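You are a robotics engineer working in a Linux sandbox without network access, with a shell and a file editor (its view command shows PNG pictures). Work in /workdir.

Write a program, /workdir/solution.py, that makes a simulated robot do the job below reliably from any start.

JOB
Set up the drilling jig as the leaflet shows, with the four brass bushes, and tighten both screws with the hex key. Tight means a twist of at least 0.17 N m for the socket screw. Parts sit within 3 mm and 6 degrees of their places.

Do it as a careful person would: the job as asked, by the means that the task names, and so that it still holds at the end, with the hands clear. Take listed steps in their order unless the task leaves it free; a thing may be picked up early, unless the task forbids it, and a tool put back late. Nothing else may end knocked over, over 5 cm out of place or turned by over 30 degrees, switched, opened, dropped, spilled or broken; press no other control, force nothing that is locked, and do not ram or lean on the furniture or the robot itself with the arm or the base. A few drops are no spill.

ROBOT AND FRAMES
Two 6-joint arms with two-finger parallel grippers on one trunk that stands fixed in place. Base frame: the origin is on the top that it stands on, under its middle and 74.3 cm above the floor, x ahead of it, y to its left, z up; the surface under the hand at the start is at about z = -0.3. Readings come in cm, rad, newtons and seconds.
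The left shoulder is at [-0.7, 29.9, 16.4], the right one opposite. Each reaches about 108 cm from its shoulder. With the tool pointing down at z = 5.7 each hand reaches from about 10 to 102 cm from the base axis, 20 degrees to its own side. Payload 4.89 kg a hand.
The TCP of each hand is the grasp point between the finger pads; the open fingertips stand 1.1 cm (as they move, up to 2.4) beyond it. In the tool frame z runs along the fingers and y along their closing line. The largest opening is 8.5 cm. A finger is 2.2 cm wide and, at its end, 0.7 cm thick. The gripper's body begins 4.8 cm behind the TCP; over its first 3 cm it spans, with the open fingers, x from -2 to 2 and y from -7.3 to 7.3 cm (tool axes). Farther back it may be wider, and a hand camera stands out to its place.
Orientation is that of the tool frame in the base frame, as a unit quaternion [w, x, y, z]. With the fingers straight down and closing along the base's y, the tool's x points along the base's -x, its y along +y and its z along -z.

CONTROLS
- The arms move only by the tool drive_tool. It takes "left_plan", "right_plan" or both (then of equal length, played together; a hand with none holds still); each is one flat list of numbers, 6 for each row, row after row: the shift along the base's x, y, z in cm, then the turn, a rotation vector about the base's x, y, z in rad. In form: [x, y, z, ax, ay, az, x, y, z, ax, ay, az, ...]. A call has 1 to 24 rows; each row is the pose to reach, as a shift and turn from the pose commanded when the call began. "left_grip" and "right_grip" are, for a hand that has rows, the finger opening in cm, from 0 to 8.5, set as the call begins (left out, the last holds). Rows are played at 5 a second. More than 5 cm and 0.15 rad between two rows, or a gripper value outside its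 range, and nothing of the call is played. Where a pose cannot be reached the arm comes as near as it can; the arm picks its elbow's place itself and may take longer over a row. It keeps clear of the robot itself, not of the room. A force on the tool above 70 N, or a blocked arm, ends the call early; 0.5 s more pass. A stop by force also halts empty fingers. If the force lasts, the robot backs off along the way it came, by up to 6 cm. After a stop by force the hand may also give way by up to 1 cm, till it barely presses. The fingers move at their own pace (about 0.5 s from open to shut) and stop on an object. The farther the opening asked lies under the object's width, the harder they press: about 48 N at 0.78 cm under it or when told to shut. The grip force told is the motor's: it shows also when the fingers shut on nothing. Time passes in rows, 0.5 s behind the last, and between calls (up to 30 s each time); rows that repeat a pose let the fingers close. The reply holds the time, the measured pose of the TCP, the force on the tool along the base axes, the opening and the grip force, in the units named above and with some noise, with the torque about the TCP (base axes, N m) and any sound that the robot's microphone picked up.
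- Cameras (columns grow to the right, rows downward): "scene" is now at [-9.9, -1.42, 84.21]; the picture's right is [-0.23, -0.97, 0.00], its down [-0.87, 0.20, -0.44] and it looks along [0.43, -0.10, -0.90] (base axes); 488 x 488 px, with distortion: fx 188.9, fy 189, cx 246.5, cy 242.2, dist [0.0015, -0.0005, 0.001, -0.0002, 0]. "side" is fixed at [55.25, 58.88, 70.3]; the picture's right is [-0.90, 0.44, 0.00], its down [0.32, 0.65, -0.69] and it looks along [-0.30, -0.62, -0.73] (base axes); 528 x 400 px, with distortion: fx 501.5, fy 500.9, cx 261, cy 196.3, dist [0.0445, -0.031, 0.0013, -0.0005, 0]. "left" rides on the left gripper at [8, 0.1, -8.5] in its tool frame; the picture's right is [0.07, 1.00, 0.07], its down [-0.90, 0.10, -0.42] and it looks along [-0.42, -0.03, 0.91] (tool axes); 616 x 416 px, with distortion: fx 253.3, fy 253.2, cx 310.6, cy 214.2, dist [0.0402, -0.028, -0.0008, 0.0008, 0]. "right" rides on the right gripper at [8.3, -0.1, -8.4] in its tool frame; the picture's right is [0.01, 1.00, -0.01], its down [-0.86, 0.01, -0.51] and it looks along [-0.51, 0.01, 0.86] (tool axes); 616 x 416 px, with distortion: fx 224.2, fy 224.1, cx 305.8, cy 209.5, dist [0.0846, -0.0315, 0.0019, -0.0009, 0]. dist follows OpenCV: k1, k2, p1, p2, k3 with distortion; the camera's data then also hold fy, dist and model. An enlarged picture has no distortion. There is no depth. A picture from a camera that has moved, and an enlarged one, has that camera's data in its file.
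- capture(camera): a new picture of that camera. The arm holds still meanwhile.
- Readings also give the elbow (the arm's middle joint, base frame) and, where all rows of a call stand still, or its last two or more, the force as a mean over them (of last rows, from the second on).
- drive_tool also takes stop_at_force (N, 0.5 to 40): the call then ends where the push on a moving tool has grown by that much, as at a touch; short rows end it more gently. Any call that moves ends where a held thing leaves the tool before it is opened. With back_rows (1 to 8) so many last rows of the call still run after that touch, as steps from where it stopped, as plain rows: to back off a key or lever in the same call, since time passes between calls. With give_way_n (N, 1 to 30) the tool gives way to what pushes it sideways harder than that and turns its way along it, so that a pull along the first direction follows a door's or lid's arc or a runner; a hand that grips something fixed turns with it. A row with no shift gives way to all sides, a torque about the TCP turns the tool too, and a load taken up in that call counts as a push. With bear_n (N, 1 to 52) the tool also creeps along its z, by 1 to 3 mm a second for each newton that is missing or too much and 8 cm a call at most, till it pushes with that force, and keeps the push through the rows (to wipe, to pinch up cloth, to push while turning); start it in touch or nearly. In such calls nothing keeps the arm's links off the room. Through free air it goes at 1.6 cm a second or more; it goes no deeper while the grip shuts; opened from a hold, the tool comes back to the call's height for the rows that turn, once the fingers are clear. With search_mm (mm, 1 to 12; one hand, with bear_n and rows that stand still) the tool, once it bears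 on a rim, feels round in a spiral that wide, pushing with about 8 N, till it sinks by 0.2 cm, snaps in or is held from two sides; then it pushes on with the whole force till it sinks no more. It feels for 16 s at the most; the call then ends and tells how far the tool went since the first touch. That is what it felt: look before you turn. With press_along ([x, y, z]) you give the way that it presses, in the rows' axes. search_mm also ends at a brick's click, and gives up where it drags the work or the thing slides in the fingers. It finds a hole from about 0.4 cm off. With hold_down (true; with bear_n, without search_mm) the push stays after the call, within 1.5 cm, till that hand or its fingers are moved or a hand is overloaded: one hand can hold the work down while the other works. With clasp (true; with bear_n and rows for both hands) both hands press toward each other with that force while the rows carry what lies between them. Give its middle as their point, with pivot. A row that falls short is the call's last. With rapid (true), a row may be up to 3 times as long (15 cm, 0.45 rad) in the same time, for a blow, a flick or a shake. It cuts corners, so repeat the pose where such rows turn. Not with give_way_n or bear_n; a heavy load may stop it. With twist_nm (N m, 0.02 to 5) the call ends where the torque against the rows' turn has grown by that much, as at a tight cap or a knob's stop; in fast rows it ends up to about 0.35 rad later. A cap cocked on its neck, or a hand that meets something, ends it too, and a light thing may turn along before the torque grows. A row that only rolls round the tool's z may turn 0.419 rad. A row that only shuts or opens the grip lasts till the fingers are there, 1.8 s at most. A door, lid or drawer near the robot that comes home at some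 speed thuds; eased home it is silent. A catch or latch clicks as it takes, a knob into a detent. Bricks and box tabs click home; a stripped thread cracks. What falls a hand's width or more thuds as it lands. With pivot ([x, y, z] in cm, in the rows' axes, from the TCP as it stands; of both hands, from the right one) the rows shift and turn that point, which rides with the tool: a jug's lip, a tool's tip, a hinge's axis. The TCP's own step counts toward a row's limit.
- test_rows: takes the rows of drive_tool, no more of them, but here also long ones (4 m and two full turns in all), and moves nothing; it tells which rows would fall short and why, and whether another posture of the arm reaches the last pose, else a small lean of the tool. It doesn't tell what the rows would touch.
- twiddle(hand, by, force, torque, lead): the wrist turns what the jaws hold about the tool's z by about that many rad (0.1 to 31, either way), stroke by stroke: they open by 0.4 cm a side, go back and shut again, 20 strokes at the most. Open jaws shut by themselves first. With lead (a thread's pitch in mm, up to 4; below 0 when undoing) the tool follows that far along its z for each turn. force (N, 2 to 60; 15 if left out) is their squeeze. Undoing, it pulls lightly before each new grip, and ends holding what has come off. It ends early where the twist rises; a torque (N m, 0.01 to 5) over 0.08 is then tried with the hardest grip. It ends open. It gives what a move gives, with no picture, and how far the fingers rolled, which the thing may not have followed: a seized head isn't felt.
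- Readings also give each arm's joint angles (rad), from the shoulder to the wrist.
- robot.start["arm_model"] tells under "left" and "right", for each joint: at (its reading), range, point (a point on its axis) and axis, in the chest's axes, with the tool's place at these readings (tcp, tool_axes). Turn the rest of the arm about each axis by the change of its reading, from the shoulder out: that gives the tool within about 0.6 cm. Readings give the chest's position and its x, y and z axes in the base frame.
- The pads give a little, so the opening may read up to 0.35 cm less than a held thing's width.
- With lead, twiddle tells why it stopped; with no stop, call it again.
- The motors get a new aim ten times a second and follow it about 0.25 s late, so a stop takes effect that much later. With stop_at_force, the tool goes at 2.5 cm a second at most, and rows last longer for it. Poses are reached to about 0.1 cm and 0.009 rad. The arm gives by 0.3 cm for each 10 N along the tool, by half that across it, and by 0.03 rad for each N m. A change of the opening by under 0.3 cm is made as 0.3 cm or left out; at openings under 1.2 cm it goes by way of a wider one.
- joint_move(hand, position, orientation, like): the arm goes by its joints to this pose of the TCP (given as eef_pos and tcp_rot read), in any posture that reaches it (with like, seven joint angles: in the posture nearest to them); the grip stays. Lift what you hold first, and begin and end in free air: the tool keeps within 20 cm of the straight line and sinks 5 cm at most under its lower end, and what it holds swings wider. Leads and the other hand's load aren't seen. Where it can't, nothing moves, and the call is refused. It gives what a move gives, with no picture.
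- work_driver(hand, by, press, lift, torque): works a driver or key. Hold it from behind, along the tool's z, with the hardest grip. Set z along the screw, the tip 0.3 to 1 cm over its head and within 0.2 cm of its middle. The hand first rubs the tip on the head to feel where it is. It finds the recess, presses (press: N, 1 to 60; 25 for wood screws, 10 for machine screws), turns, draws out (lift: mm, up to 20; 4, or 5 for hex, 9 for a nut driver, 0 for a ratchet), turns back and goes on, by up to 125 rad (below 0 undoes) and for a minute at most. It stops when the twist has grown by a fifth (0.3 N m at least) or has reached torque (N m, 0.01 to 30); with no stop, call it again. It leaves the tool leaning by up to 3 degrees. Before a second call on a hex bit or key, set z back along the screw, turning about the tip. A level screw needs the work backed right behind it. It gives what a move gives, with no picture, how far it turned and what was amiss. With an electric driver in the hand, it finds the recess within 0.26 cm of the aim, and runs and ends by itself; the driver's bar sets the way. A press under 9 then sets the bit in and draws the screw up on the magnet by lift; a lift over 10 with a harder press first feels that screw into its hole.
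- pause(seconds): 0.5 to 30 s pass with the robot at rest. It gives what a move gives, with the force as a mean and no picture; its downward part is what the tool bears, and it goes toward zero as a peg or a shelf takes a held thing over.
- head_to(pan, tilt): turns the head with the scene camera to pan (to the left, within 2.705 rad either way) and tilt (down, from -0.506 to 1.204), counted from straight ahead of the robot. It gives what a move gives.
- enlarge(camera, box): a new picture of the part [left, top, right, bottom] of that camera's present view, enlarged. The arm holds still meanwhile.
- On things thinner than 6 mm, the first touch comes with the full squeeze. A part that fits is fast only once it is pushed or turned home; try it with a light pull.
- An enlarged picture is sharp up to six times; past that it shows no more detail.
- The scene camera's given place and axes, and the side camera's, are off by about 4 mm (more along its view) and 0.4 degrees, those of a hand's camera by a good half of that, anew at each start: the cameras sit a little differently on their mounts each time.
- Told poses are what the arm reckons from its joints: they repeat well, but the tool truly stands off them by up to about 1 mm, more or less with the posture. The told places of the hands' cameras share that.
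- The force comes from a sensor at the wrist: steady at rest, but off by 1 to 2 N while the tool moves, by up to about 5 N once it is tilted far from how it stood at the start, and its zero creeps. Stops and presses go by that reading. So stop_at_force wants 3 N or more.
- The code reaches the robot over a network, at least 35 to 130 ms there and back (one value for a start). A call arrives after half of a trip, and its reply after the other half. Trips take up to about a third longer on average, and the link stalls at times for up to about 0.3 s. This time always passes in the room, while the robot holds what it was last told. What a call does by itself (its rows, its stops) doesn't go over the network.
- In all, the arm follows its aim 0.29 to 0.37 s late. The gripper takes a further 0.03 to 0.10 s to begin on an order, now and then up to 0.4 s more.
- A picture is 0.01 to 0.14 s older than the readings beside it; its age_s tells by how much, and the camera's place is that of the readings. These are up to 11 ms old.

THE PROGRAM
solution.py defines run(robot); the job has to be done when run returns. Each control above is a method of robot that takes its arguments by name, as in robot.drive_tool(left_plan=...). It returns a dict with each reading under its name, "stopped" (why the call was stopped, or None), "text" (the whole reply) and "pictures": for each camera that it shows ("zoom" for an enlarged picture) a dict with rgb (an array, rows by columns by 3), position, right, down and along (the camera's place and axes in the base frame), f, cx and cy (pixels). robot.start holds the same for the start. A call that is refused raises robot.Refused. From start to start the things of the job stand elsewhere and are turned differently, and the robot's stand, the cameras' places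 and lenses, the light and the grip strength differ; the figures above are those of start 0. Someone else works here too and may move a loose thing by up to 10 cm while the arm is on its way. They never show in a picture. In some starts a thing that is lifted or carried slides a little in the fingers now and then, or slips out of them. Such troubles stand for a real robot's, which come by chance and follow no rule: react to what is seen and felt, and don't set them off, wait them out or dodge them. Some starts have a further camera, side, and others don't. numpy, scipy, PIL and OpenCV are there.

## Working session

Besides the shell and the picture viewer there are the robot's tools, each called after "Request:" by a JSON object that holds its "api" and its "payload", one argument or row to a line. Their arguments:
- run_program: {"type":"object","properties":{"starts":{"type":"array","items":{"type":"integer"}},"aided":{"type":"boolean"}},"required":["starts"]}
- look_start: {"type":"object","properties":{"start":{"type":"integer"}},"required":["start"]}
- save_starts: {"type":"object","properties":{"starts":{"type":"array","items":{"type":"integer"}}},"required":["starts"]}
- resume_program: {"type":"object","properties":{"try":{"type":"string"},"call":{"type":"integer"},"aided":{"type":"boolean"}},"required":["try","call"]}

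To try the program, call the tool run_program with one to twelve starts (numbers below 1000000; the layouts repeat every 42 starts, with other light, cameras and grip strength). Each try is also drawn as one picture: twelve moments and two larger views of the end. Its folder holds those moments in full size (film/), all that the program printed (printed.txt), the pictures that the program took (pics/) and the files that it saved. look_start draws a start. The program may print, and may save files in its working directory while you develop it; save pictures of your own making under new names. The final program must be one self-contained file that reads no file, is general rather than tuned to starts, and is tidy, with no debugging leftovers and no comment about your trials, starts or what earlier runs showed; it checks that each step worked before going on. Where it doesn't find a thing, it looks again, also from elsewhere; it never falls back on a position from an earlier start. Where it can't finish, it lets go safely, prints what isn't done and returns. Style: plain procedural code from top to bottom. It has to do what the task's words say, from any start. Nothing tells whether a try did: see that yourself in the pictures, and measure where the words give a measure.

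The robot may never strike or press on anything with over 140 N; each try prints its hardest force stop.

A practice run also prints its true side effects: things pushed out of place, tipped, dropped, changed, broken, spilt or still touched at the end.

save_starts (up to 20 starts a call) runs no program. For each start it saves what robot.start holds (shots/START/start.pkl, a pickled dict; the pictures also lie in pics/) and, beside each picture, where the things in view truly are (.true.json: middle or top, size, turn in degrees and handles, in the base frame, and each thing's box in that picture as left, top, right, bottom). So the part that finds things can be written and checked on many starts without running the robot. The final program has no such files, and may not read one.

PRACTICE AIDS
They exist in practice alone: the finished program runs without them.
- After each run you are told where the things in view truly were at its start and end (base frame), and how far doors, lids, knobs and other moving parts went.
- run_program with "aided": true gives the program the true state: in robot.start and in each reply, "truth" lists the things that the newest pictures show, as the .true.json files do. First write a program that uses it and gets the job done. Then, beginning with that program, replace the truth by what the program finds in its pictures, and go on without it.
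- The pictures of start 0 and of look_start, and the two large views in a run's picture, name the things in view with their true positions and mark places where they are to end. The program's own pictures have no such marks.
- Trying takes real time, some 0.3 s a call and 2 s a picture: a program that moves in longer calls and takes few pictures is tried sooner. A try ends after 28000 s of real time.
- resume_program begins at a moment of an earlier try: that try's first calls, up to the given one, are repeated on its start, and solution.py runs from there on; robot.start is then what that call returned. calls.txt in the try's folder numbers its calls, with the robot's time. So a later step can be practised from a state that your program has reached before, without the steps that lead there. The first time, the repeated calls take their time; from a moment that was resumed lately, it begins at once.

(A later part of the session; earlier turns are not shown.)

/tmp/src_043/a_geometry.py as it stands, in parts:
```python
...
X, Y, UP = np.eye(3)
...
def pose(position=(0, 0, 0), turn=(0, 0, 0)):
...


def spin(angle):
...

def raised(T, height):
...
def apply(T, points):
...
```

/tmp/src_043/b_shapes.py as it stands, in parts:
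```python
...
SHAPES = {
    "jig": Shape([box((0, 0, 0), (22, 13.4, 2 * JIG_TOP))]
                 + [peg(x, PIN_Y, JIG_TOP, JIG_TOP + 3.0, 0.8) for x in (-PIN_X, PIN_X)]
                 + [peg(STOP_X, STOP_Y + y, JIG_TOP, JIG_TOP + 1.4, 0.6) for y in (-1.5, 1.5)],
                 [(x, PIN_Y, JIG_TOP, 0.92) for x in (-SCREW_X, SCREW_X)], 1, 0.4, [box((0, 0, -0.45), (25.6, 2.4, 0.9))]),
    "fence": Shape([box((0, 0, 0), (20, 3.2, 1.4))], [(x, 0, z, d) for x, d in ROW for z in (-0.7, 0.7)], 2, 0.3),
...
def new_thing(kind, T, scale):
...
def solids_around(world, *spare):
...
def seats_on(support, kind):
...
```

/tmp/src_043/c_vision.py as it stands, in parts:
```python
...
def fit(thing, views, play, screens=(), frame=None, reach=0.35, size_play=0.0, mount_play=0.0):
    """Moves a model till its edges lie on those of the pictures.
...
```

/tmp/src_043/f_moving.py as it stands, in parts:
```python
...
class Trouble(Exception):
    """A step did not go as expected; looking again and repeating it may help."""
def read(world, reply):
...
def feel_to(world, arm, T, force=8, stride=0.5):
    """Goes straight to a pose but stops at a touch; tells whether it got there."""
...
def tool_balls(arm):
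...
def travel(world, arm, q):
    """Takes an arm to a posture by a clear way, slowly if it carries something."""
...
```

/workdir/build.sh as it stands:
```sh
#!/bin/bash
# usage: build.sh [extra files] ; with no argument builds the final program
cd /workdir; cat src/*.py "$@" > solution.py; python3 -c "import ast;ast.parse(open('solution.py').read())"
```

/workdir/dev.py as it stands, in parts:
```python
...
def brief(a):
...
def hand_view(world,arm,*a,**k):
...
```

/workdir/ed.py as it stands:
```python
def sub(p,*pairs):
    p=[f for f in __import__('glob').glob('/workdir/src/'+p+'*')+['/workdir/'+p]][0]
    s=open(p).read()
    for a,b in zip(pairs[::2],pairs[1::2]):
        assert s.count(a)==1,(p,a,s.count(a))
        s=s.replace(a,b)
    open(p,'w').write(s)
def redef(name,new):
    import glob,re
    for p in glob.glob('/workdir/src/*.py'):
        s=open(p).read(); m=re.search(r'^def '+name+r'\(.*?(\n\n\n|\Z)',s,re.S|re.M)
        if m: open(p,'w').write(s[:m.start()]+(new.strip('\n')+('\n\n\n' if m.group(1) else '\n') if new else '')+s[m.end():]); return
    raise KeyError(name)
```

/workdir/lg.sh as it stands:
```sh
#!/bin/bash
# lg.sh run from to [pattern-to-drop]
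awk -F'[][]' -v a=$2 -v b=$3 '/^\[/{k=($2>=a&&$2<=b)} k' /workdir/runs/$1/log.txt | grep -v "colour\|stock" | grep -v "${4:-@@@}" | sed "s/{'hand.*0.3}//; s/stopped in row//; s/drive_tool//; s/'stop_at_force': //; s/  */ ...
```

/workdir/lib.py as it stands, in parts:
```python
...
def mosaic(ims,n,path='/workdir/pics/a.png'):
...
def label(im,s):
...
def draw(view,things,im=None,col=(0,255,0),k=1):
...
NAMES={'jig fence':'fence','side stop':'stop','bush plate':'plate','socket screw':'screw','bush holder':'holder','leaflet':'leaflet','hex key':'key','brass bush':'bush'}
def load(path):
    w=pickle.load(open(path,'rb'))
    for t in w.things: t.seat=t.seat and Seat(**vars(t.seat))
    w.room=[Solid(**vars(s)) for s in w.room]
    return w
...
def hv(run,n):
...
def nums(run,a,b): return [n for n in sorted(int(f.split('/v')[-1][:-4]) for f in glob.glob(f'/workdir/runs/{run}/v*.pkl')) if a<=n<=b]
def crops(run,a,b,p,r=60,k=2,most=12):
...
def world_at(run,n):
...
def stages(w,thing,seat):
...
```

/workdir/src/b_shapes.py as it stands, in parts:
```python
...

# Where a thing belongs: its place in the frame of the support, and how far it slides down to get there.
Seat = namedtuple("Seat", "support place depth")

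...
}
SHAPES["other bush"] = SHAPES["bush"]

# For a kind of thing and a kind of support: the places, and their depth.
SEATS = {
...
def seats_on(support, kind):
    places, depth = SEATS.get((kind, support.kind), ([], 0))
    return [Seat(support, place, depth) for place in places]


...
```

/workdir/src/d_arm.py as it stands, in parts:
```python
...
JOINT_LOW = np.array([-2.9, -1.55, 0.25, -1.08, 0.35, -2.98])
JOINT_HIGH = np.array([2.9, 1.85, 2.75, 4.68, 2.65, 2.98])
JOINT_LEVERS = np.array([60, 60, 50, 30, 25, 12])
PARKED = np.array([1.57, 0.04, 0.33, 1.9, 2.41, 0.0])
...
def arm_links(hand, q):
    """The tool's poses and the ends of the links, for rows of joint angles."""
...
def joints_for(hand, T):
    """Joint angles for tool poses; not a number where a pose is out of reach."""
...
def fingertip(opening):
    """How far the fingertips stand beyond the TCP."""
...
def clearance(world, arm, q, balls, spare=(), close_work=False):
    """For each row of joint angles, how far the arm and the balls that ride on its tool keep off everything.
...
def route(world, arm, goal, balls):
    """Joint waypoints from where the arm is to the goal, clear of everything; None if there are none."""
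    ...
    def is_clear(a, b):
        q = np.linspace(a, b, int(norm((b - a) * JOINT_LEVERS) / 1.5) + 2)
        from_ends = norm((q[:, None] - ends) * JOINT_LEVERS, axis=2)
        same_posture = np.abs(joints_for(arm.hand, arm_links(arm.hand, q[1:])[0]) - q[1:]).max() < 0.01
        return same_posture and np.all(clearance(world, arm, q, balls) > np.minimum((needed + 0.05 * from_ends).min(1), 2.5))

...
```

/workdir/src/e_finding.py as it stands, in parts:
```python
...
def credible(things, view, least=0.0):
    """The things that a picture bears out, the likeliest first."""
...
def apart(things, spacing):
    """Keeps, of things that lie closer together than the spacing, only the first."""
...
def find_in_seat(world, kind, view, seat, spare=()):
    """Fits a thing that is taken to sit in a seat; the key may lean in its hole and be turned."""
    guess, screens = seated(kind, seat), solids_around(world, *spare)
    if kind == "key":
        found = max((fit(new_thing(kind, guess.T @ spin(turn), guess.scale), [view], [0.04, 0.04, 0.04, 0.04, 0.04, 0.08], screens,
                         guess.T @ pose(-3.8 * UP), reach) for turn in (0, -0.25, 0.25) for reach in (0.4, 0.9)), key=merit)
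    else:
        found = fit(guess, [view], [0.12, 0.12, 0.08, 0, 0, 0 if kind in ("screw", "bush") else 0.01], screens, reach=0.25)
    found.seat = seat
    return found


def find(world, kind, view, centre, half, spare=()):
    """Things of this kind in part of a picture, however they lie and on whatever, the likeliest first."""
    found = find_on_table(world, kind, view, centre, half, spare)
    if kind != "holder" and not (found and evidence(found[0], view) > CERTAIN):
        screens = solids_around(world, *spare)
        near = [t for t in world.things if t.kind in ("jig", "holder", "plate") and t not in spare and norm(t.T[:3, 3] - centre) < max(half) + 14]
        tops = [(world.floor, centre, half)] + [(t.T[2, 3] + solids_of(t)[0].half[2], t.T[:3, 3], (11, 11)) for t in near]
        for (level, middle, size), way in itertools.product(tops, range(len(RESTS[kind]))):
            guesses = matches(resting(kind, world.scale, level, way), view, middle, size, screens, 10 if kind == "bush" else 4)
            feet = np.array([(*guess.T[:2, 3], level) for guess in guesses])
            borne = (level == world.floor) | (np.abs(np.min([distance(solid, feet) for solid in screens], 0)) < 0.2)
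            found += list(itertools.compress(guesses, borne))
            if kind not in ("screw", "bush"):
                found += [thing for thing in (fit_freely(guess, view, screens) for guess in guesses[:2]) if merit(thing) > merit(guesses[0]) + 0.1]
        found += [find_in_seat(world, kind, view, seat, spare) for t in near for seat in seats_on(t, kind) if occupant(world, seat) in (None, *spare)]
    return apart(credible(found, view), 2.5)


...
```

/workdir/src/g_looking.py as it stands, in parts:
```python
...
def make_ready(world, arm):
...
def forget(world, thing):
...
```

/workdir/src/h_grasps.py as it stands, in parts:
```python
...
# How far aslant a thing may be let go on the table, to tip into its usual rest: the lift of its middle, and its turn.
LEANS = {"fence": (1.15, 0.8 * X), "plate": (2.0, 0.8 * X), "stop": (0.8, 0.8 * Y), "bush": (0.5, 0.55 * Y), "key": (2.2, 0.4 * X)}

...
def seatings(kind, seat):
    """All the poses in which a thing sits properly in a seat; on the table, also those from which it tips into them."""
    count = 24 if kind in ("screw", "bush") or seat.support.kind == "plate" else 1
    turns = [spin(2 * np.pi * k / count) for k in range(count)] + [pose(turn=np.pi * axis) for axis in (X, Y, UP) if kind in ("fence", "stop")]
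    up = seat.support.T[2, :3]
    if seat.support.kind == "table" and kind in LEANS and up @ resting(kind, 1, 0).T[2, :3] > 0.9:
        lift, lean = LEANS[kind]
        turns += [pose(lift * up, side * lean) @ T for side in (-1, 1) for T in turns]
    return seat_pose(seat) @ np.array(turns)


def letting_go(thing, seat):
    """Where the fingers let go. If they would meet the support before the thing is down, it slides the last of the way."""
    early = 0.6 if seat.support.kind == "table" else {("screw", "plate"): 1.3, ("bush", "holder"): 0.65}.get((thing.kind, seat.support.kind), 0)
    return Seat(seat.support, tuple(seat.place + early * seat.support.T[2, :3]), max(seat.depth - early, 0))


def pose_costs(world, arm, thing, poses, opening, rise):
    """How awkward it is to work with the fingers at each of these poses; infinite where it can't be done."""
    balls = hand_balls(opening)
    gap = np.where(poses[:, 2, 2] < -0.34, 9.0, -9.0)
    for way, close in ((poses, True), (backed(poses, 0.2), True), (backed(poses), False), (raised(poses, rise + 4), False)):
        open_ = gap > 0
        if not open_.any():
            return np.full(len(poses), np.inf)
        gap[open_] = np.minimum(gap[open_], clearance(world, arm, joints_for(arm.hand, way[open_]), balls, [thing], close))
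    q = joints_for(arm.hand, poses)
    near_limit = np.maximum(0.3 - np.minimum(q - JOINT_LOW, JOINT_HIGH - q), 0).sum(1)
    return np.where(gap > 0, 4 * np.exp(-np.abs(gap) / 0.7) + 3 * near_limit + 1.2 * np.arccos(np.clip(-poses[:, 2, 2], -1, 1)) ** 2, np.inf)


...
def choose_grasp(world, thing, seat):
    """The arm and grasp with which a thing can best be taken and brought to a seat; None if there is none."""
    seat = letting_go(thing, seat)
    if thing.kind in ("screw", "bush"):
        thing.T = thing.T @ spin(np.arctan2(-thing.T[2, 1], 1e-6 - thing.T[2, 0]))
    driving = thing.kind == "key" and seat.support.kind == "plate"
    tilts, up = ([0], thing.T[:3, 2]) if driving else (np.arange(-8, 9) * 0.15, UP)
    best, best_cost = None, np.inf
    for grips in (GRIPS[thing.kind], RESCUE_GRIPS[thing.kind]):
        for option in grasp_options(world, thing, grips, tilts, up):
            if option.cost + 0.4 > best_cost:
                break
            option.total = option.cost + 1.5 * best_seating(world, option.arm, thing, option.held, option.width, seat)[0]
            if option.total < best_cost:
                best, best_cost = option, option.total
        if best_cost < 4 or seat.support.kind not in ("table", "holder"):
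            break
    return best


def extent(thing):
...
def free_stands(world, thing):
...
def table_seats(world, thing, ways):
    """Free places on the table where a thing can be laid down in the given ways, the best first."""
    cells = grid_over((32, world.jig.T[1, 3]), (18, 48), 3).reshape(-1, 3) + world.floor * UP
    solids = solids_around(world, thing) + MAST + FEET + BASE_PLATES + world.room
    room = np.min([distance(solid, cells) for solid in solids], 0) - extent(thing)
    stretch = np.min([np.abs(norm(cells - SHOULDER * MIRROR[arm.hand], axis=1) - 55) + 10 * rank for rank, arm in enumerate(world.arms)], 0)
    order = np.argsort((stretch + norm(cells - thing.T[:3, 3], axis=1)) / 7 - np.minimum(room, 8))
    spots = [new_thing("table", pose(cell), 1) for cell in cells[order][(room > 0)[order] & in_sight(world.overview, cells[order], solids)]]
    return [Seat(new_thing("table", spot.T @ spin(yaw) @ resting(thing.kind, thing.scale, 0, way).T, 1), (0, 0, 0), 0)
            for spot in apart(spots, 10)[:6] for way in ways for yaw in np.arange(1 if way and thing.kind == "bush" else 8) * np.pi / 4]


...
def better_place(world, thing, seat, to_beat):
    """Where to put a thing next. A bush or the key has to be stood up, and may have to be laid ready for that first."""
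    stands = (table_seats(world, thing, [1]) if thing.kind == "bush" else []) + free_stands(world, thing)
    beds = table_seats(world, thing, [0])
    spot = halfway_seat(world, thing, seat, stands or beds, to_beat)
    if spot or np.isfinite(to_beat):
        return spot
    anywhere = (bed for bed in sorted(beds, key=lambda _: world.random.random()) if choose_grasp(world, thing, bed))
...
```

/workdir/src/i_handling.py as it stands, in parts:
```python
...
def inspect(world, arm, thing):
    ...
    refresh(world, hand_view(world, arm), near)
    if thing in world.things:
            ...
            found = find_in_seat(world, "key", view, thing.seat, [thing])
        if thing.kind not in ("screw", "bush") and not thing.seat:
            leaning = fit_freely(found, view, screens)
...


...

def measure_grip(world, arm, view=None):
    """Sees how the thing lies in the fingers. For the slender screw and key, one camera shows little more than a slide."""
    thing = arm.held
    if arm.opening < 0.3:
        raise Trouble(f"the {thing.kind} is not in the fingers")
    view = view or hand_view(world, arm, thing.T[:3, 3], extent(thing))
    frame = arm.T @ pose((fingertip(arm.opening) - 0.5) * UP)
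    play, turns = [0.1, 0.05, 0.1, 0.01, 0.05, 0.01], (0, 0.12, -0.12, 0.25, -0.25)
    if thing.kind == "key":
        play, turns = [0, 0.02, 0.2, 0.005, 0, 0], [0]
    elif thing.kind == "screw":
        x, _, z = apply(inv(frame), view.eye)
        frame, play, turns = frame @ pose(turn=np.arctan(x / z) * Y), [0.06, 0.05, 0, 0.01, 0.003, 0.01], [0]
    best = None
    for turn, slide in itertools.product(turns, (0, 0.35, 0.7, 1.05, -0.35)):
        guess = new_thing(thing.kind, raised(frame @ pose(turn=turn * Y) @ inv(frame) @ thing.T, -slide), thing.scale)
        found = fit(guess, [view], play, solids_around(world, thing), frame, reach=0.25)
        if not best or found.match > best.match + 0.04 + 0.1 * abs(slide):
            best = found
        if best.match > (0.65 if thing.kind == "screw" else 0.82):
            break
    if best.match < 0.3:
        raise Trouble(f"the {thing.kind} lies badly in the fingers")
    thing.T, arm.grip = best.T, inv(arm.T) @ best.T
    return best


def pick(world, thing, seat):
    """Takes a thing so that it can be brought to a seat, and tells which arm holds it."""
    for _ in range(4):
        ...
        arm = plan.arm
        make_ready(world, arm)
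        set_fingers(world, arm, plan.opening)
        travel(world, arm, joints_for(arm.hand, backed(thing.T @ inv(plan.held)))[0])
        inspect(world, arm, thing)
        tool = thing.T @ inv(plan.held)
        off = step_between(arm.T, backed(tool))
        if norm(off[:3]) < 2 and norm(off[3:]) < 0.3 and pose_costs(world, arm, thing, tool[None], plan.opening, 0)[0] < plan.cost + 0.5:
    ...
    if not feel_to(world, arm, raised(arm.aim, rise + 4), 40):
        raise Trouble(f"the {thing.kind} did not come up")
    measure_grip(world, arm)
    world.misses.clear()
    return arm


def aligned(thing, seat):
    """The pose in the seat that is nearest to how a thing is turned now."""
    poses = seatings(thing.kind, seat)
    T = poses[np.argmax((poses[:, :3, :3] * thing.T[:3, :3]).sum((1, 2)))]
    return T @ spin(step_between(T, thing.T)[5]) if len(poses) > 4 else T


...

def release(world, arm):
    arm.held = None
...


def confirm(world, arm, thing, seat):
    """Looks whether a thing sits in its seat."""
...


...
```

```bash
cd /workdir && W=200 ./lg.sh 044_start36 771 960 "free_hand\|gap\|off \|find \|install\|touch\|\] TROUBLE" | head -24;  echo; W=200 ./lg.sh 044_start39 369 740 "free_hand\|gap\|off \|find \|tighten\|touch\|examine\|\] TROUBLE\|forget\|search_by\|sight" | head -50
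```

```text
[774] put right seat(plate,[34.25 -7.39 4.05]) TROUBLE dropped
[775] forget <bush [ 31.75 -25.3 8.95] yaw -62.7 tilt 0.3 m0.85 s0.71> -> None
[784] forget <bush [ 31.89 -30.59 4.75] yaw -27.7 tilt 0.0 m0.85 s1.00> -> None
[784] examine <bush [ 31.89 -30.59 4.75] yaw -27.7 tilt 0.0 m0.85 s1.00> TROUBLE the bush is not where it was seen
[787] forget <bush [ 31.89 -30.59 4.75] yaw 149.0 tilt 0.0 m0.85 s1.00> -> None
[787] examine <bush [ 31.89 -30.59 4.75] yaw 149.0 tilt 0.0 m0.85 s1.00> TROUBLE the bush is not where it was seen
[807] forget <bush [34.35 -1.62 5.11] yaw 149.0 tilt 0.0 m0.97 s1.00> -> None
[807] examine <bush [34.35 -1.62 5.11] yaw 149.0 tilt 0.0 m0.97 s1.00> TROUBLE the bush is not where it was seen
[810] forget <bush [34.36 -1.61 5.11] yaw 149.0 tilt 0.0 m0.97 s1.00> -> None
[810] examine <bush [34.36 -1.61 5.11] yaw 149.0 tilt 0.0 m0.97 s1.00> TROUBLE the bush is not where it was seen
[813] search_by_hand bush 5 TROUBLE no bush is to be seen
[813] grasp <bush [ 32.28 -30.14 3.69] yaw -71.0 tilt 0.0 m0.84 s0.71> plan(right 0.73 1.15 zin[ 0.07 -0.13 -0.99])
[818] inspect <bush [ 32.31 -30.1 3.68] yaw -70.9 tilt 0.0 m1.00 s0.85> 0.45
[824] measure_grip right -> <bush [ 32.26 -30.08 8.77] yaw -70.9 tilt 0.2 m0.90 s0.71>
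[824] pick <bush [ 32.26 -30.08 8.77] yaw -70.9 tilt 0.2 m0.84 s0.71> seat(plate,[34.25 -7.39 4.05]) -> right
[829] measure_grip right -> <bush [34.27 -7.34 9.1 ] yaw 30.5 tilt 0.2 m0.86 s0.70>
[832] measure_grip right -> <bush [34.23 -7.37 6.64] yaw 30.5 tilt 0.2 m0.89 s0.71>
[835] measure_grip right -> <bush [34.19 -7.37 5.47] yaw 30.5 tilt 0.3 m0.89 s0.71>
[842] confirm <bush [34.23 -7.33 4.03] yaw -89.3 tilt 0.0 m0.98 s1.00> [0.02 0.06 0.01 0. 0. 0. ]
[842] put right seat(plate,[34.2 -7.39 4.02]) -> None
[842] grasp <bush [ 33.54 -33.81 3.69] yaw -70.9 tilt 0.0 m0.79 s0.70> plan(right 0.71 1.13 zin[-0. -0.15 -0.99])
[847] inspect <bush [ 33.6 -33.8 3.69] yaw -71.0 tilt 0.0 m0.98 s0.85> 0.43
[853] measure_grip right -> <bush [ 33.6 -33.79 8.8 ] yaw -71.0 tilt 0.1 m0.88 s0.74>
[853] pick <bush [ 33.6 -33.79 8.8 ] yaw -71.0 tilt 0.1 m0.79 s0.70> seat(plate,[34.1 0.95 4.02]) -> right

[380] better_place <key [45.25 7.76 -0.24] yaw -16.6 tilt 85.9 m0.65 s1.00> seat(plate,[34.26 -3.49 9.11]) inf -> seat(table,[38. 30.82 -0.23])
[380] grasp <key [45.25 7.76 -0.24] yaw -16.6 tilt 85.9 m0.65 s1.00> plan(left 2.82 2.94 zin[ 0. -0.98 -0.22])
[385] inspect <key [45.05 7.84 -0.19] yaw -15.7 tilt 85.9 m0.84 s1.00> 0.39
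[391] measure_grip left TROUBLE the key lies badly in the fingers
[391] pick <key [45.05 7.88 3.67] yaw -15.7 tilt 85.9 m0.65 s1.00> seat(table,[38. 30.82 -0.23]) TROUBLE the key lies badly in the fingers
[401] put left seat(table,[47. 24.82 -0.23]) -> <key [46.06 24.81 -0.24] yaw 3.5 tilt 85.9 m0.65 s1.00>
[404] better_place <key [46.16 24.84 -0.21] yaw 2.7 tilt 85.9 m0.65 s1.00> seat(plate,[34.26 -3.49 9.11]) inf -> seat(table,[32. 39.82 -0.23])
[404] grasp <key [46.16 24.84 -0.21] yaw 2.7 tilt 85.9 m0.65 s1.00> plan(left 1.25 1.55 zin[ 0. -1. -0.07])
[409] inspect <key [46.14 24.82 -0.18] yaw 2.6 tilt 85.9 m0.87 s1.00> 0.42
[415] measure_grip left -> <key [46.17 24.82 3.74] yaw 2.6 tilt 85.9 m0.77 s0.67>
[415] pick <key [46.17 24.82 3.74] yaw 2.6 tilt 85.9 m0.65 s1.00> seat(table,[32. 39.82 -0.23]) -> left
[424] put left seat(table,[32. 39.82 -0.23]) -> <key [31.76 40.13 -0.2 ] yaw 45.0 tilt 85.9 m0.65 s1.00>
[424] better_place <key [31.76 40.13 -0.2 ] yaw 45.0 tilt 85.9 m0.65 s1.00> seat(plate,[34.26 -3.49 9.11]) inf -> seat(table,[41. 15.82 -0.23])
[424] grasp <key [31.76 40.13 -0.2 ] yaw 45.0 tilt 85.9 m0.65 s1.00> plan(left 1.70 1.70 zin[ 0. -0.87 -0.5 ])
[431] inspect <key [31.89 40.16 -0.18] yaw 44.7 tilt 85.9 m0.86 s1.00> 0.41
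[437] measure_grip left -> <key [31.8 40.24 3.93] yaw 44.7 tilt 85.9 m0.83 s0.94>
[437] pick <key [31.8 40.24 3.93] yaw 44.7 tilt 85.9 m0.65 s1.00> seat(table,[41. 15.82 -0.23]) -> left
[448] put left seat(table,[41. 15.82 -0.23]) TROUBLE the key is not where it was seen
[460] better_place <key [41.18 23.39 4.34] yaw 178.2 tilt 180.0 m0.79 s1.00> seat(plate,[34.26 -3.49 9.11]) inf -> seat(table,[47. 24.82 -0.23])
[460] grasp <key [41.18 23.39 4.34] yaw 178.2 tilt 180.0 m0.79 s1.00> plan(left 2.56 3.32 zin[ 0. -0.68 0.73])
[465] inspect <key [41.15 23.37 4.34] yaw 178.1 tilt 180.0 m0.92 s1.00> 0.47
[471] measure_grip left -> <key [41.12 23.32 8.25] yaw 178.2 tilt 179.9 m0.77 s0.92>
[471] pick <key [41.12 23.32 8.25] yaw 178.2 tilt 179.9 m0.79 s1.00> seat(table,[47. 24.82 -0.23]) -> left
[482] put left seat(table,[47. 24.82 -0.23]) -> <key [46.51 24.91 -0.23] yaw 89.8 tilt 85.9 m0.79 s1.00>
[482] better_place <key [46.51 24.91 -0.23] yaw 89.8 tilt 85.9 m0.79 s1.00> seat(plate,[34.26 -3.49 9.11]) inf -> seat(table,[38. 18.82 -0.23])
[482] grasp <key [46.51 24.91 -0.23] yaw 89.8 tilt 85.9 m0.79 s1.00> plan(left 1.27 1.66 zin[ 0. -1. -0.07])
[487] inspect <key [46.33 24.91 0.09] yaw 89.9 tilt 88.5 m0.91 s1.00> 0.46
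[493] measure_grip left -> <key [46.28 24.92 4.05] yaw 89.9 tilt 88.7 m0.82 s0.84>
[493] pick <key [46.28 24.92 4.05] yaw 89.9 tilt 88.7 m0.79 s1.00> seat(table,[38. 18.82 -0.23]) -> left
[497] * {} t 782.5 6 (left hand): the held thing left the tool {'heard': 'thud'} [38.01, 22.08, 6.06] F [0.3, 0.4, -0.3] M [-0.06, 0.03, 0.03] 0.09
[497] put left seat(table,[38. 18.82 -0.23]) TROUBLE 6 (left hand): the held thing left the tool; the commanded pose is now the measured one
[511] better_place <key [40.49 19.42 -0.22] yaw -165.9 tilt 85.9 m0.72 s1.00> seat(plate,[34.26 -3.49 9.11]) inf -> seat(table,[41. 39.82 -0.23])
[511] grasp <key [40.49 19.42 -0.22] yaw -165.9 tilt 85.9 m0.72 s1.00> plan(left 1.29 1.38 zin[ 0. -1. -0.07])
[516] inspect <key [40.57 19.38 0.09] yaw -165.2 tilt 88.4 m0.89 s1.00> 0.44
[522] measure_grip left -> <key [40.54 19.35 4. ] yaw -165.2 tilt 88.4 m0.89 s0.86>
[522] pick <key [40.54 19.35 4. ] yaw -165.2 tilt 88.4 m0.72 s1.00> seat(table,[41. 39.82 -0.23]) -> left
[531] put left seat(table,[41. 39.82 -0.23]) -> <key [41.07 40.04 -0.21] yaw 134.5 tilt 85.9 m0.72 s1.00>
[531] better_place <key [41.07 40.04 -0.21] yaw 134.5 tilt 85.9 m0.72 s1.00> seat(plate,[34.26 -3.49 9.11]) inf -> seat(table,[38. 39.82 -0.23])
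[531] grasp <key [41.07 40.04 -0.21] yaw 134.5 tilt 85.9 m0.72 s1.00> plan(left 1.30 1.59 zin[ 0. -1. -0.07])
[536] inspect <key [41.08 39.95 -0.2 ] yaw 135.0 tilt 85.9 m0.78 s1.00> 0.33
[542] measure_grip left -> <key [41.02 39.96 3.8 ] yaw 135.0 tilt 85.9 m0.80 s0.87>
[542] pick <key [41.02 39.96 3.8 ] yaw 135.0 tilt 85.9 m0.72 s1.00> seat(table,[38. 39.82 -0.23]) -> left
[551] put left seat(table,[38. 39.82 -0.23]) -> <key [38.05 39.91 -0.17] yaw 89.5 tilt 85.9 m0.72 s1.00>
[551] better_place <key [38.05 39.91 -0.17] yaw 89.5 tilt 85.9 m0.72 s1.00> seat(plate,[34.26 -3.49 9.11]) inf -> seat(table,[47. 24.82 -0.23])
[551] grasp <key [38.05 39.91 -0.17] yaw 89.5 tilt 85.9 m0.72 s1.00> plan(left 1.34 1.39 zin[-0. -0.98 -0.22])
[556] inspect <key [38.05 39.82 -0.17] yaw 90.1 tilt 85.9 m0.86 s1.00> 0.41
[562] measure_grip left -> <key [38.04 39.87 3.78] yaw 90.1 tilt 85.9 m0.70 s0.95>
[562] pick <key [38.04 39.87 3.78] yaw 90.1 tilt 85.9 m0.72 s1.00> seat(table,[47. 24.82 -0.23]) -> left
[573] put left seat(table,[47. 24.82 -0.23]) -> <key [47.14 24.81 -0.12] yaw -179.3 tilt 86.1 m0.72 s1.00>
[573] better_place <key [47.14 24.81 -0.12] yaw -179.3 tilt 86.1 m0.72 s1.00> seat(plate,[34.26 -3.49 9.11]) inf -> seat(table,[14. 15.82 -0.23])
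```

```bash
cd /workdir && W=200 ./lg.sh 044_start36 870 960 "free_hand\|gap\|off \|-> \[\]\|install\|touch\|\] TROUBLE\|forget" | head -12 | cut -c1-180; cat > t.py <<'E'
from lib import *
mosaic(crops('044_start36',775,1600,np.array([29.8,-23.3,4.4]),r=90,k=1,most=12),6)
E
python3 t.py
```

```text
[871] confirm <bush [34.13 0.88 4.06] yaw -89.5 tilt 0.0 m0.87 s0.85> [ 0.05 0.01 -0.02 0. 0. 0. ]
[871] put right seat(plate,[34.08 0.88 4.08]) -> None
[875] grasp <bush [ 29.73 -22.86 3.71] yaw -71.0 tilt 0.0 m0.48 s0.85> plan(right 0.54 0.96 zin[ 0.07 -0.13 -0.99])
[880] inspect <bush [ 29.61 -22.72 3.68] yaw -70.9 tilt 0.0 m0.29 s1.00> -0.26
[880] pick <bush [ 29.73 -22.82 3.68] yaw -70.9 tilt 0.0 m0.48 s0.85> seat(plate,[ 34.18 -10.08 4.08]) TROUBLE the bush is not where it was seen
[884] find bush [ 20.97 -22.25 0.3 ] [26 26] -> [<bush [ 39.33 -16.55 0.58] yaw 114.2 tilt 90.0 m0.59 s0.80>]
[890] find bush [ 46.1 -19.31 0.3 ] [26 26] -> [<bush [35.33 -7.55 5.14] yaw -142.3 tilt 0.0 m0.79 s1.00> <bush [35.23 -2.11 5.14] yaw 57.3 tilt 0.0 m0.72 s0.96>]
[891] find bush [35.33 -7.55 5.14] [3 3] -> [<bush [35.17 -2.05 5.14] yaw 57.3 tilt 0.0 m0.62 s0.96> <bush [35.25 -7.52 5.14] yaw -4.8 tilt 0.0 m0.61 s1.00>]
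[892] find bush [35.23 -2.11 5.14] [3 3] -> [<bush [35.17 -2.05 5.14] yaw 126.1 tilt 0.0 m0.61 s0.96> <bush [35.25 -7.52 5.14] yaw -85.0 tilt 0.0 m0.59 s1.00>]
[895] examine <bush [35.17 -2.05 5.14] yaw 57.3 tilt 0.0 m0.62 s0.96> TROUBLE the bush is not where it was seen
[908] search_by_hand bush 5 TROUBLE no bush is to be seen
[921] find bush [ 22.3 -39.24 0.3 ] [26 26] -> [<bush [ 29.62 -22.78 3.67] yaw -71.0 tilt 0.0 m0.60 s0.79>]
```

View /workdir/pics/a.png

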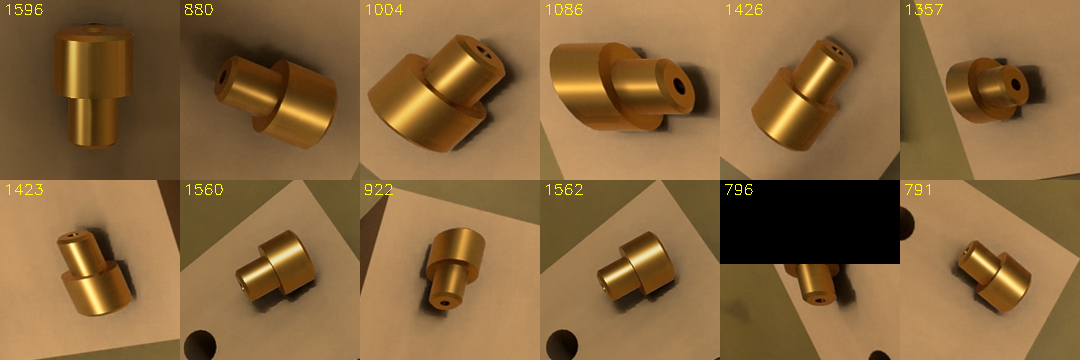

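```bash
cd /workdir && cat > t2.py <<'E'
from ed import *
sub('e_','''            if kind not in ("screw", "bush"):
                found += [thing''','''            if kind != "screw":
                found += [thing''','''    return apart(credible(found, view), 2.5)
''','''    known = [thing.T[:3, 3] for thing in world.things if thing.kind.endswith(kind) and thing not in spare]
    return apart(credible([thing for thing in found if all(norm(thing.T[:3, 3] - place) > 2 for place in known)], view), 2.5)
''','for turn in (0, -0.25, 0.25) for reach in (0.4, 0.9)), key=merit)','for turn in np.arange(-6, 6) * np.pi / 12 for reach in (0.4, 0.9)), key=merit)')
sub('b_','''# Where a thing belongs: its place in the frame of the support, and how far it slides down to get there.
Seat = namedtuple("Seat", "support place depth")''','''# Where a thing belongs: its place in the frame of the support, how far it slides down to get there, and
# whether it may sit there turned any way.
Seat = namedtuple("Seat", "support place depth any_turn")''','''    return [Seat(support, place, depth) for place in places]''','''    return [Seat(support, place, depth, kind in ROUND or support.kind == "plate") for place in places]''',
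'''SHAPES["other bush"] = SHAPES["bush"]
''','''SHAPES["other bush"] = SHAPES["bush"]
ROUND = ("screw", "bush")
''')
sub('h_','''    count = 24 if kind in ("screw", "bush") or seat.support.kind == "plate" else 1
    turns = [spin(2 * np.pi * k / count) for k in range(count)] + [pose(turn=np.pi * axis) for axis in (X, Y, UP) if kind in ("fence", "stop")]
''','''    turns = [spin(k * np.pi / 12) for k in range(24 if seat.any_turn else 1)]
    turns += [pose(turn=np.pi * axis) for axis in (X, Y, UP) if kind in ("fence", "stop") or (kind == "key" and axis is UP and not seat.any_turn)]
''',', "key": (2.2, 0.4 * X)}','}',
'''    return Seat(seat.support, tuple(seat.place + early * seat.support.T[2, :3]), max(seat.depth - early, 0))''','''    return seat._replace(place=tuple(seat.place + early * seat.support.T[2, :3]), depth=max(seat.depth - early, 0))''',
'(0, 0, 0), 0)','(0, 0, 0), 0, thing.kind in ROUND)','if thing.kind in ("screw", "bush"):','if thing.kind in ROUND:',
'''    stands = (table_seats(world, thing, [1]) if thing.kind == "bush" else []) + free_stands(world, thing)
''','''    stands = table_seats(world, thing, [1]) if thing.kind == "bush" else []
    stands += [stand._replace(any_turn=True) for stand in free_stands(world, thing)]
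''')
sub('h_',' or (kind == "key" and axis is UP and not seat.any_turn)]',']')
sub('e_','0 if kind in ("screw", "bush") else 0.01','0 if kind in ROUND else 0.01')
sub('i_','if thing.kind not in ("screw", "bush") and not thing.seat:','if thing.kind != "screw" and not thing.seat:','if len(poses) > 4 else T','if seat.any_turn else T')
sub('d_','''        same_posture = np.abs(joints_for(arm.hand, arm_links(arm.hand, q[1:])[0]) - q[1:]).max() < 0.01
''','''        inside = q[np.all((q > JOINT_LOW) & (q < JOINT_HIGH), 1)]
        same_posture = np.all(np.abs(joints_for(arm.hand, arm_links(arm.hand, inside)[0]) - inside) < 0.01)
''')
sub('h_','''        gap[open_] = np.minimum(gap[open_], clearance(world, arm, joints_for(arm.hand, way[open_]), balls, [thing], close))
''','''        q = joints_for(arm.hand, way[open_])
        gap[open_] = np.minimum(gap[open_], clearance(world, arm, q, balls, [thing], close)) * (q[:, 2] > WORKING_BEND)
''')
sub('d_','JOINT_LEVERS =','WORKING_BEND = 0.4\nJOINT_LEVERS =')
sub('g_','''        make_ready(world, arm)
        travel(world, arm, posture)
        view''','''        make_ready(world, arm)
        try:
            travel(world, arm, posture)
        except Trouble:
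            continue
        view''')
sub('lib.py','Seat(**vars(t.seat))','Seat(**{"any_turn":t.kind in ROUND,**vars(t.seat)})')
E
python3 t2.py; cat > t.py <<'E'
from lib import *
run='044_start36'
for n in (1596,880,1004,1086,1426,1357,1423,1560,922,791):
    v=hv(run,n); w=world_at(run,n); w.things=[t for t in w.things if t.kind!='bush' or t.seat and t.seat.support.kind=='plate']
    print(n,[brief(f) for f in find(w,'bush',v,np.array([29.8,-23.3,4.4]),(3,3))[:1]])
run,n,kind='044_start39',380,'key'
v=hv(run,max(nums(run,0,n))); w=world_at(run,n); th=v.things[-1]
plate=[t for t in w.things if t.kind=='plate'][0]
w.things=[t for t in w.things if t.kind!=kind]+[th]
stages(w,th,seats_on(plate,'key')[0])
w=world_at('044_start40',397); print(route(w,w.arms[0],PARKED,tool_balls(w.arms[0])))
E
timeout 570 python3 -u t.py;  W=200 ./lg.sh 044_start33 318 372 "free_hand\|gap\|off \|find \|tighten\|examine\|\] TROUBLE\|forget\|search_by\|sight" | head -16;  W=200 ./lg.sh 044_start29 45 110 "free_hand\|gap\|off \|find \|touch\|examine\|\] TROUBLE\|forget\|search_by\|sight" | head -16
```

```text
1596 ['<bush [ 29.23 -21.86   0.69] yaw -64.5 tilt 106.1 m0.96 s0.30>']
880 ['<bush [ 29.87 -23.2    4.36] yaw -68.6 tilt 103.4 m0.82 s1.00>']
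1004 ['<bush [ 29.86 -23.24   4.42] yaw -62.0 tilt 103.5 m0.82 s1.00>']
1086 ['<bush [ 29.86 -23.24   4.33] yaw -70.8 tilt 103.5 m0.81 s1.00>']
1426 ['<bush [ 29.84 -23.2    4.2 ] yaw -69.9 tilt 103.0 m0.70 s1.00>']
1357 ['<bush [ 29.82 -23.15   4.17] yaw -69.1 tilt 103.5 m0.81 s0.99>']
1423 ['<bush [ 27.6  -22.61   0.98] yaw -57.8 tilt 90.1 m0.67 s0.46>']
1560 ['<bush [ 32.74 -20.8    0.58] yaw 108.3 tilt 90.0 m0.85 s0.37>']
922 ['<bush [ 29.87 -23.25   4.29] yaw -66.6 tilt 103.1 m0.89 s0.99>']
791 ['<bush [ 32.23 -30.12   3.69] yaw -71.0 tilt 0.0 m0.95 s0.80>']
    seat(holder,[ 39.17 -26.23   4.72]) zax [0. 0. 1.] plan(left 3.43 5.00 zin[-0.   -0.78 -0.62]) w0.6 1s
   final plan(left 0.24 0.24 zin[ 0.  0. -1.])
[[ 0.86  1.22  0.09  1.04  1.22 -2.24]
 [ 0.97 -0.06  0.3   1.26  2.24 -0.15]
 [ 1.57  0.04  0.33  1.9   2.41  0.  ]]
[324] measure_grip left -> <key [ 30.83 -15.01 12.63] yaw -86.5 tilt 0.3 m0.45 s0.80>
[337] measure_grip left -> <key [ 30.89 -15.04 10.79] yaw -86.5 tilt 0.2 m0.45 s0.81>
[339] put left seat(holder,[ 30.8 -15.07 5.51]) TROUBLE the arm fell short
[341] measure_grip left -> <key [ 30.88 -15.13 10.8 ] yaw -86.5 tilt 0.6 m0.50 s0.80>
[354] measure_grip left -> <key [ 30.83 -14.89 10.77] yaw -86.6 tilt 0.9 m0.49 s0.82>
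[356] put left seat(holder,[ 30.8 -15.09 5.51]) TROUBLE the arm fell short
[358] measure_grip left -> <key [ 31.07 -14.93 10.7 ] yaw -86.5 tilt 1.7 m0.36 s0.85>
[371] measure_grip left TROUBLE the key lies badly in the fingers
[371] put left seat(holder,[ 30.81 -15.06 5.51]) TROUBLE the key lies badly in the fingers
[45] == install fence
[45] grasp <fence [18.72 5.62 -0.26] yaw 85.5 tilt 0.0 m0.99 s1.00> plan(right 1.02 1.32 zin[ 0. 0. -1.])
[52] inspect <fence [18.75 5.81 -0.24] yaw 85.5 tilt 0.0 m0.99 s0.88> 0.39
[58] measure_grip right -> <fence [18.71 5.88 3.7 ] yaw 86.0 tilt 0.3 m0.34 s0.81>
[58] pick <fence [18.71 5.88 3.7 ] yaw 86.0 tilt 0.3 m0.99 s1.00> seat(jig,[33.06 -6.44 1.56]) -> right
[63] measure_grip right -> <fence [33.03 -6.33 8.54] yaw -90.0 tilt 0.6 m0.34 s0.80>
[66] measure_grip right -> <fence [33.14 -6.48 6.14] yaw -90.2 tilt 0.3 m0.37 s0.80>
[69] measure_grip right -> <fence [33.04 -6.41 5. ] yaw -90.1 tilt 0.0 m0.33 s0.82>
[76] measure_grip right -> <fence [32.99 -6.19 7.54] yaw -90.4 tilt 0.8 m0.36 s0.80>
[79] measure_grip right -> <fence [33.15 -6.42 6.12] yaw -90.2 tilt 1.1 m0.34 s0.80>
[82] measure_grip right -> <fence [33.09 -6.4 5.37] yaw -90.4 tilt 2.0 m0.41 s0.84>
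[85] measure_grip right -> <fence [33.15 -6.48 5.04] yaw -90.3 tilt 0.8 m0.44 s0.84>
[91] put right seat(jig,[33.09 -6.44 1.62]) TROUBLE the fence can't be brought to its place as it is held
[91] install fence seat(jig,[33.09 -6.44 1.62]) TROUBLE the fence can't be brought to its place as it is held
[105] put right seat(table,[14. 17.57 -0.26]) TROUBLE the fence is not where it was seen
```

```bash
cd /workdir && cat > t.py <<'E'
from lib import *
ims=[]
for run,n in [('044_start29',58),('044_start29',69),('044_start33',324),('044_start39',391)]:
    v=hv(run,n); ims.append(label(draw(v,v.held),n)); print(brief(v.held[0]),v.arm.opening,[(t['centre'],t['yaw'],t['tilt']) for t in v.truth if NAMES.get(t['name'])==v.held[0].kind])
mosaic(ims,2)
E
python3 t.py; grep -a "^\[\(5[3-8]\|7[0-5]\)\]" runs/044_start29/log.txt | cut -c1-200 | head
```

```text
<fence [18.71  5.82  3.69] yaw 85.5 tilt 0.3> 3.24 [([19.2, 13.3, 3.7], 86.0, 0)]
<fence [33.05 -6.4   5.  ] yaw -90.2 tilt 0.0> 3.24 [([33.0, -13.9, 5.0], -90.0, 1)]
<key [ 30.83 -15.02  13.08] yaw -86.5 tilt 0.1> 6.83 [([31.0, -15.0, 10.8], -86.0, 1)]
<key [45.05  7.88  3.67] yaw -15.7 tilt 85.9> 0.6 [([45.0, 7.8, 4.0], -15.0, 90)]
[58] measure_grip  right -> <fence [18.71  5.88  3.7 ] yaw 86.0 tilt 0.3 m0.34 s0.81>
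[58] pick  <fence [18.71  5.88  3.7 ] yaw 86.0 tilt 0.3 m0.99 s1.00> seat(jig,[33.06 -6.44  1.56]) -> right
[72]   * drive_tool {'stop_at_force': 6} t 115.0 stopped in row 5 (right hand): touch {} [33.14, -8.33, 6.4] F [0.2, -0.3, -1.5] M [0.15, 0.03, 0.01] 3.24
[72]    gap 2.8929929284971854
[73]   * drive_tool {'bear_n': 12, 'search_mm': 3, 'press_along': [0, 0, -1]} t 132.3  {'the right tool went since the first touch': [-0.15, 0.16, -0.02]} [32.99, -8.16, 6.37] F [-1.5, -0.7, 5.9] M [-
[74]   * drive_tool {'stop_at_force': 10} t 133.8 stopped in row 4 (right hand): touch {} [32.99, -8.11, 6.3] F [-0.1, 0.5, -0.6] M [0.06, -0.01, 0.01] 3.24
[74]    gap end 2.7767723299309566
```

View /workdir/pics/a.png

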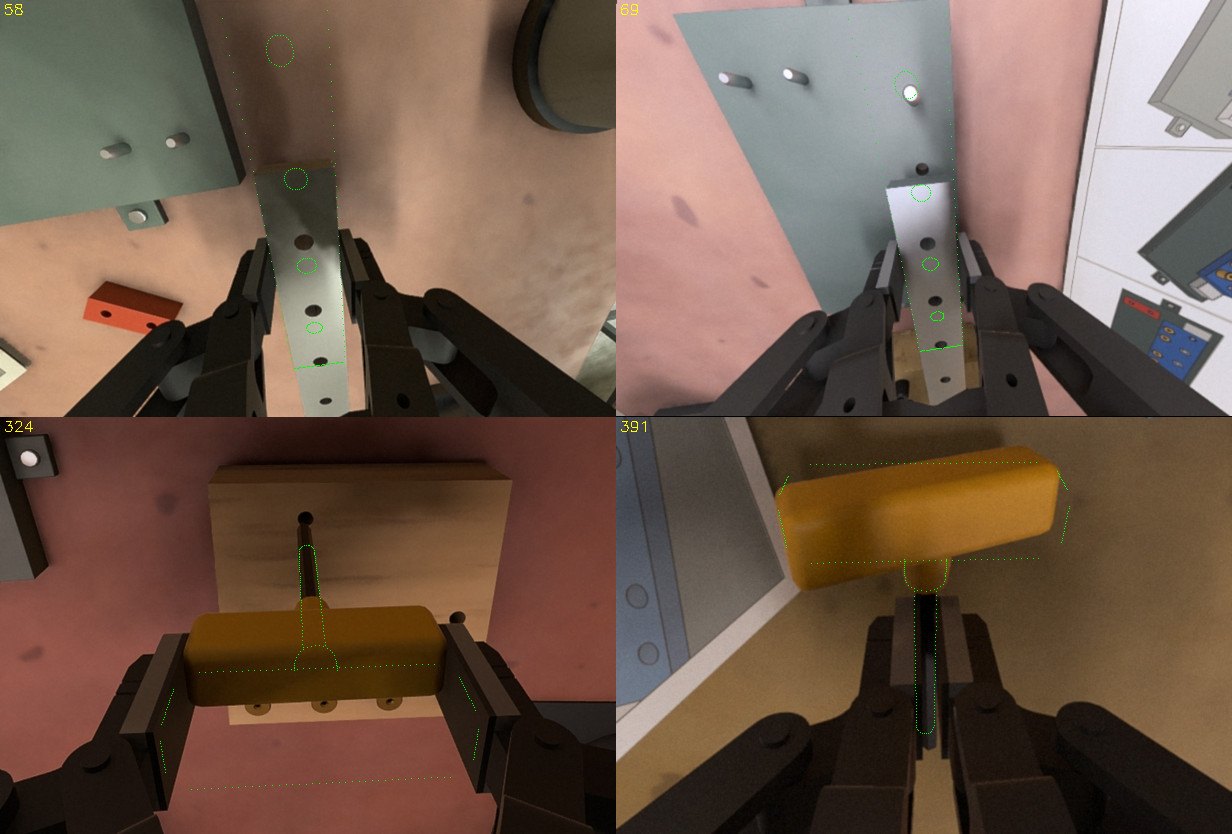

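```bash
cd /workdir && cat runs/04[0-4]*/log.txt | grep -a "measure_grip.*->" | sed 's/.*<\([a-z]*\) .* m\([0-9.]*\) .*/\1 \2/' | python3 -c "
import sys,numpy as np,collections
d=collections.defaultdict(list)
for l in sys.stdin: k,m=l.split(); d[k].append(float(m))
for k,v in d.items(): print(k,len(v),np.percentile(v,[0,1,3,6,10,25,50]).round(2))
"; W=150 ./lg.sh 044_start33 380 1040 "free_hand\|gap\|off \|find \|tighten\|examine\|forget\|search_by\|measure\|touch\|grasp\|pick\|inspect\|confirm\|bear_n" | sed 's/np.int64//g' | head -50
```

```text
fence 170 [0.33 0.34 0.37 0.87 0.91 0.95 0.98]
stop 164 [0.77 0.81 0.82 0.83 0.84 0.88 0.9 ]
plate 163 [0.87 0.88 0.9  0.92 0.92 0.95 0.97]
screw 373 [0.32 0.35 0.39 0.43 0.46 0.52 0.62]
key 864 [0.36 0.57 0.7  0.74 0.76 0.82 0.88]
bush 496 [0.64 0.73 0.76 0.78 0.81 0.85 0.89]
[384] sight [(31), (31), (29)]
[397] put left seat(holder,[ 30.76 -15.06 5.53]) -> None
[420] sight [(103), (104), (104)]
[428] tip [0.04 0.03 8.74] [34.83 13.77 14.36] 0.0
[429] * work_driver t 655.1 the bit has found no recess {'turned': 0.0} [34.85, 13.66, 13.84] F [-0.4, -1.4, 0.8] M [0.17, -0.02, -0.01] 6.8
[444] sight [(99), (100), (99)]
[452] tip [0.02 0.02 8.72] [34.83 13.76 14.35] 0.0
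[500] sight [(95), (97), (94)]
[508] tip [-0.08 0.02 8.72] [34.8 13.74 14.36] 0.01
[509] * work_driver t 883.3 {'turned': 6.301} [34.86, 13.62, 14.77] F [-0.5, -0.6, -0.6] M [0.09, -0.07, -0.01] 6.8
[522] sight [(101), (101), (99)]
[530] tip [-0.06 -0. 9.24] [34.82 13.75 14.93] 0.0
[531] * work_driver t 975.8 {'turned': 1.763} [34.74, 13.77, 14.84] F [0.1, -0.3, -1.6] M [0.05, 0.01, -0.01] 6.83
[544] sight [(98), (101), (100)]
[552] tip [-0.06 -0.05 9.48] [34.82 13.74 15.18] 0.0
[553] * work_driver t 1054.5 the bit has found no recess {'turned': 0.0} [34.81, 13.81, 15.18] F [0.0, -0.8, -1.0] M [0.11, 0.01, 0.0] 6.83
[568] sight [(98), (98), (99)]
[576] tip [-0.1 0.02 10.14] [34.83 13.74 15.86] 0.0
[605] twist 0.33 0.0 6
[621] sight [(100), 100, (99)]
[629] tip [-0.1 -0.02 10.12] [35.31 9.6 15.74] 0.01
[630] * work_driver t 1241.2 the bit has found no recess {'turned': 0.0} [35.29, 9.68, 15.82] F [-1.4, 0.0, 6.7] M [0.14, 0.05, 0.01] 6.83
[647] sight [(100), 100, (98)]
[655] TROUBLE the key lies askew in the fingers
[670] sight [(100), (100), (178)]
[683] put left seat(holder,[ 30.78 -15.08 5.51]) -> None
[706] sight [(100), 100, (99)]
[714] tip [-0.03 -0.01 8.77] [35.25 9.52 14.31] 0.0
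[715] * work_driver t 1380.2 {'turned': 3.84} [35.08, 9.74, 14.36] F [-1.0, -0.9, -0.3] M [0.14, -0.13, 0.0] 6.8
[728] sight [(100), 100, (98)]
[736] tip [-0.03 0.02 8.73] [35.26 9.52 14.29] -0.01
[737] * work_driver t 1448.0 the bit has found no recess {'turned': 0.0} [35.04, 9.58, 14.09] F [-1.3, -0.2, 6.1] M [0.21, 0.08, 0.01] 6.8
[754] sight [(99), 100, (100)]
[762] tip [-0.03 -0.01 9. ] [35.28 9.52 14.56] 0.0
[810] sight [(99), 100, (97)]
[818] tip [-0.05 -0.02 9.53] [35.28 9.51 15.11] 0.01
[819] * work_driver t 1661.8 the bit has found no recess {'turned': 0.0} [35.14, 9.6, 14.51] F [-1.8, 0.0, 6.2] M [0.18, -0.04, -0.02] 6.83
[836] sight [(99), 100, (103)]
[844] tip [-0.05 0.01 10.23] [35.28 9.52 15.79] 0.0
[892] sight [(98), 100, (98)]
[900] tip [-0.09 0.03 10.43] [35.3 9.54 15.99] -0.02
[901] * work_driver t 1894.2 the bit has found no recess {'turned': 0.0} [35.14, 9.65, 15.66] F [-0.7, -1.5, 0.7] M [0.2, -0.03, -0.01] 6.83
[916] sight [(102), 100, (102)]
[924] TROUBLE the key lies askew in the fingers
[939] sight [(100), (100), (174)]
[952] put left seat(holder,[ 30.77 -15.08 5.52]) -> None
[975] sight [(98), 100, (99)]
[983] tip [-0.06 0.03 8.68] [35.28 9.56 14.25] 0.01
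[984] * work_driver t 2033.0 the bit has found no recess {'turned': 0.0} [35.75, 9.77, 13.59] F [-0.9, -1.5, 0.3] M [0.22, -0.11, -0.01] 6.8
[999] sight [(102), 100, (101)]
```

```bash
cd /workdir && cat > t2.py <<'E'
from ed import *
redef('measure_grip','''
def measure_grip(world, arm, view=None):
    """Sees how the thing lies in the fingers. For the slender screw and key, one camera shows little more than a slide."""
    thing = arm.held
    if arm.opening < 0.3:
        raise Trouble(f"the {thing.kind} is not in the fingers")
    view = view or hand_view(world, arm, thing.T[:3, 3], extent(thing))
    frame = arm.T @ pose((fingertip(arm.opening) - 0.5) * UP)
    if thing.kind == "key":
        rolls = (0, np.pi / 6, -np.pi / 6) if arm.opening < 1 else [0]
        play, guesses = [0, 0.02, 0.2, 0.005, 0, 0], [thing.T @ spin(roll) for roll in rolls]
    elif thing.kind == "screw":
        x, _, z = apply(inv(frame), view.eye)
        frame, play, guesses = frame @ pose(turn=np.arctan(x / z) * Y), [0.06, 0.05, 0, 0.01, 0.003, 0.01], [thing.T]
    else:
        swings = [frame @ pose(turn=swing * Y) @ inv(frame) for swing in (0, 0.12, -0.12, 0.25, -0.25)]
        play, guesses = [0.1, 0.05, 0.1, 0.01, 0.05, 0.01], swings @ thing.T
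    best = None
    for T, slide in itertools.product(guesses, (0, 0.35, 0.7, 1.05, -0.35) + (1.5, 2.0) * (thing.kind == "key")):
        found = fit(new_thing(thing.kind, raised(T, -slide), thing.scale), [view], play, solids_around(world, thing), frame, reach=0.25)
        if not best or found.match > best.match + 0.04 + 0.1 * abs(slide):
            best = found
        if best.match > (0.65 if thing.kind == "screw" else 0.82):
            break
    if best.match < (0.3 if thing.kind == "screw" else 0.5):
        raise Trouble(f"the {thing.kind} lies badly in the fingers")
    thing.T, arm.grip = best.T, inv(arm.T) @ best.T
    return best
''')
sub('i_','''        raise Trouble(f"the {thing.kind} did not come up")
    measure_grip(world, arm)
''','''        raise Trouble(f"the {thing.kind} did not come up")
    try:
        measure_grip(world, arm)
    except Trouble:
        feel_to(world, arm, tool, 5, 0.25)
        forget(world, thing)
        release(world, arm)
        raise
''')
s=open('src/i_handling.py').read()
rel=s[s.index('def release('):s.index('def confirm(')]
s=s.replace(rel,'').replace('def pick(',rel+'def pick(')
open('src/i_handling.py','w').write(s)
E
python3 t2.py; ./build.sh dev.py exp/e25.py; rm -rf runs/0[0-2]*/pics runs/03*/pics runs/04[0-3]*/pics
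```

```text
(no output)
```

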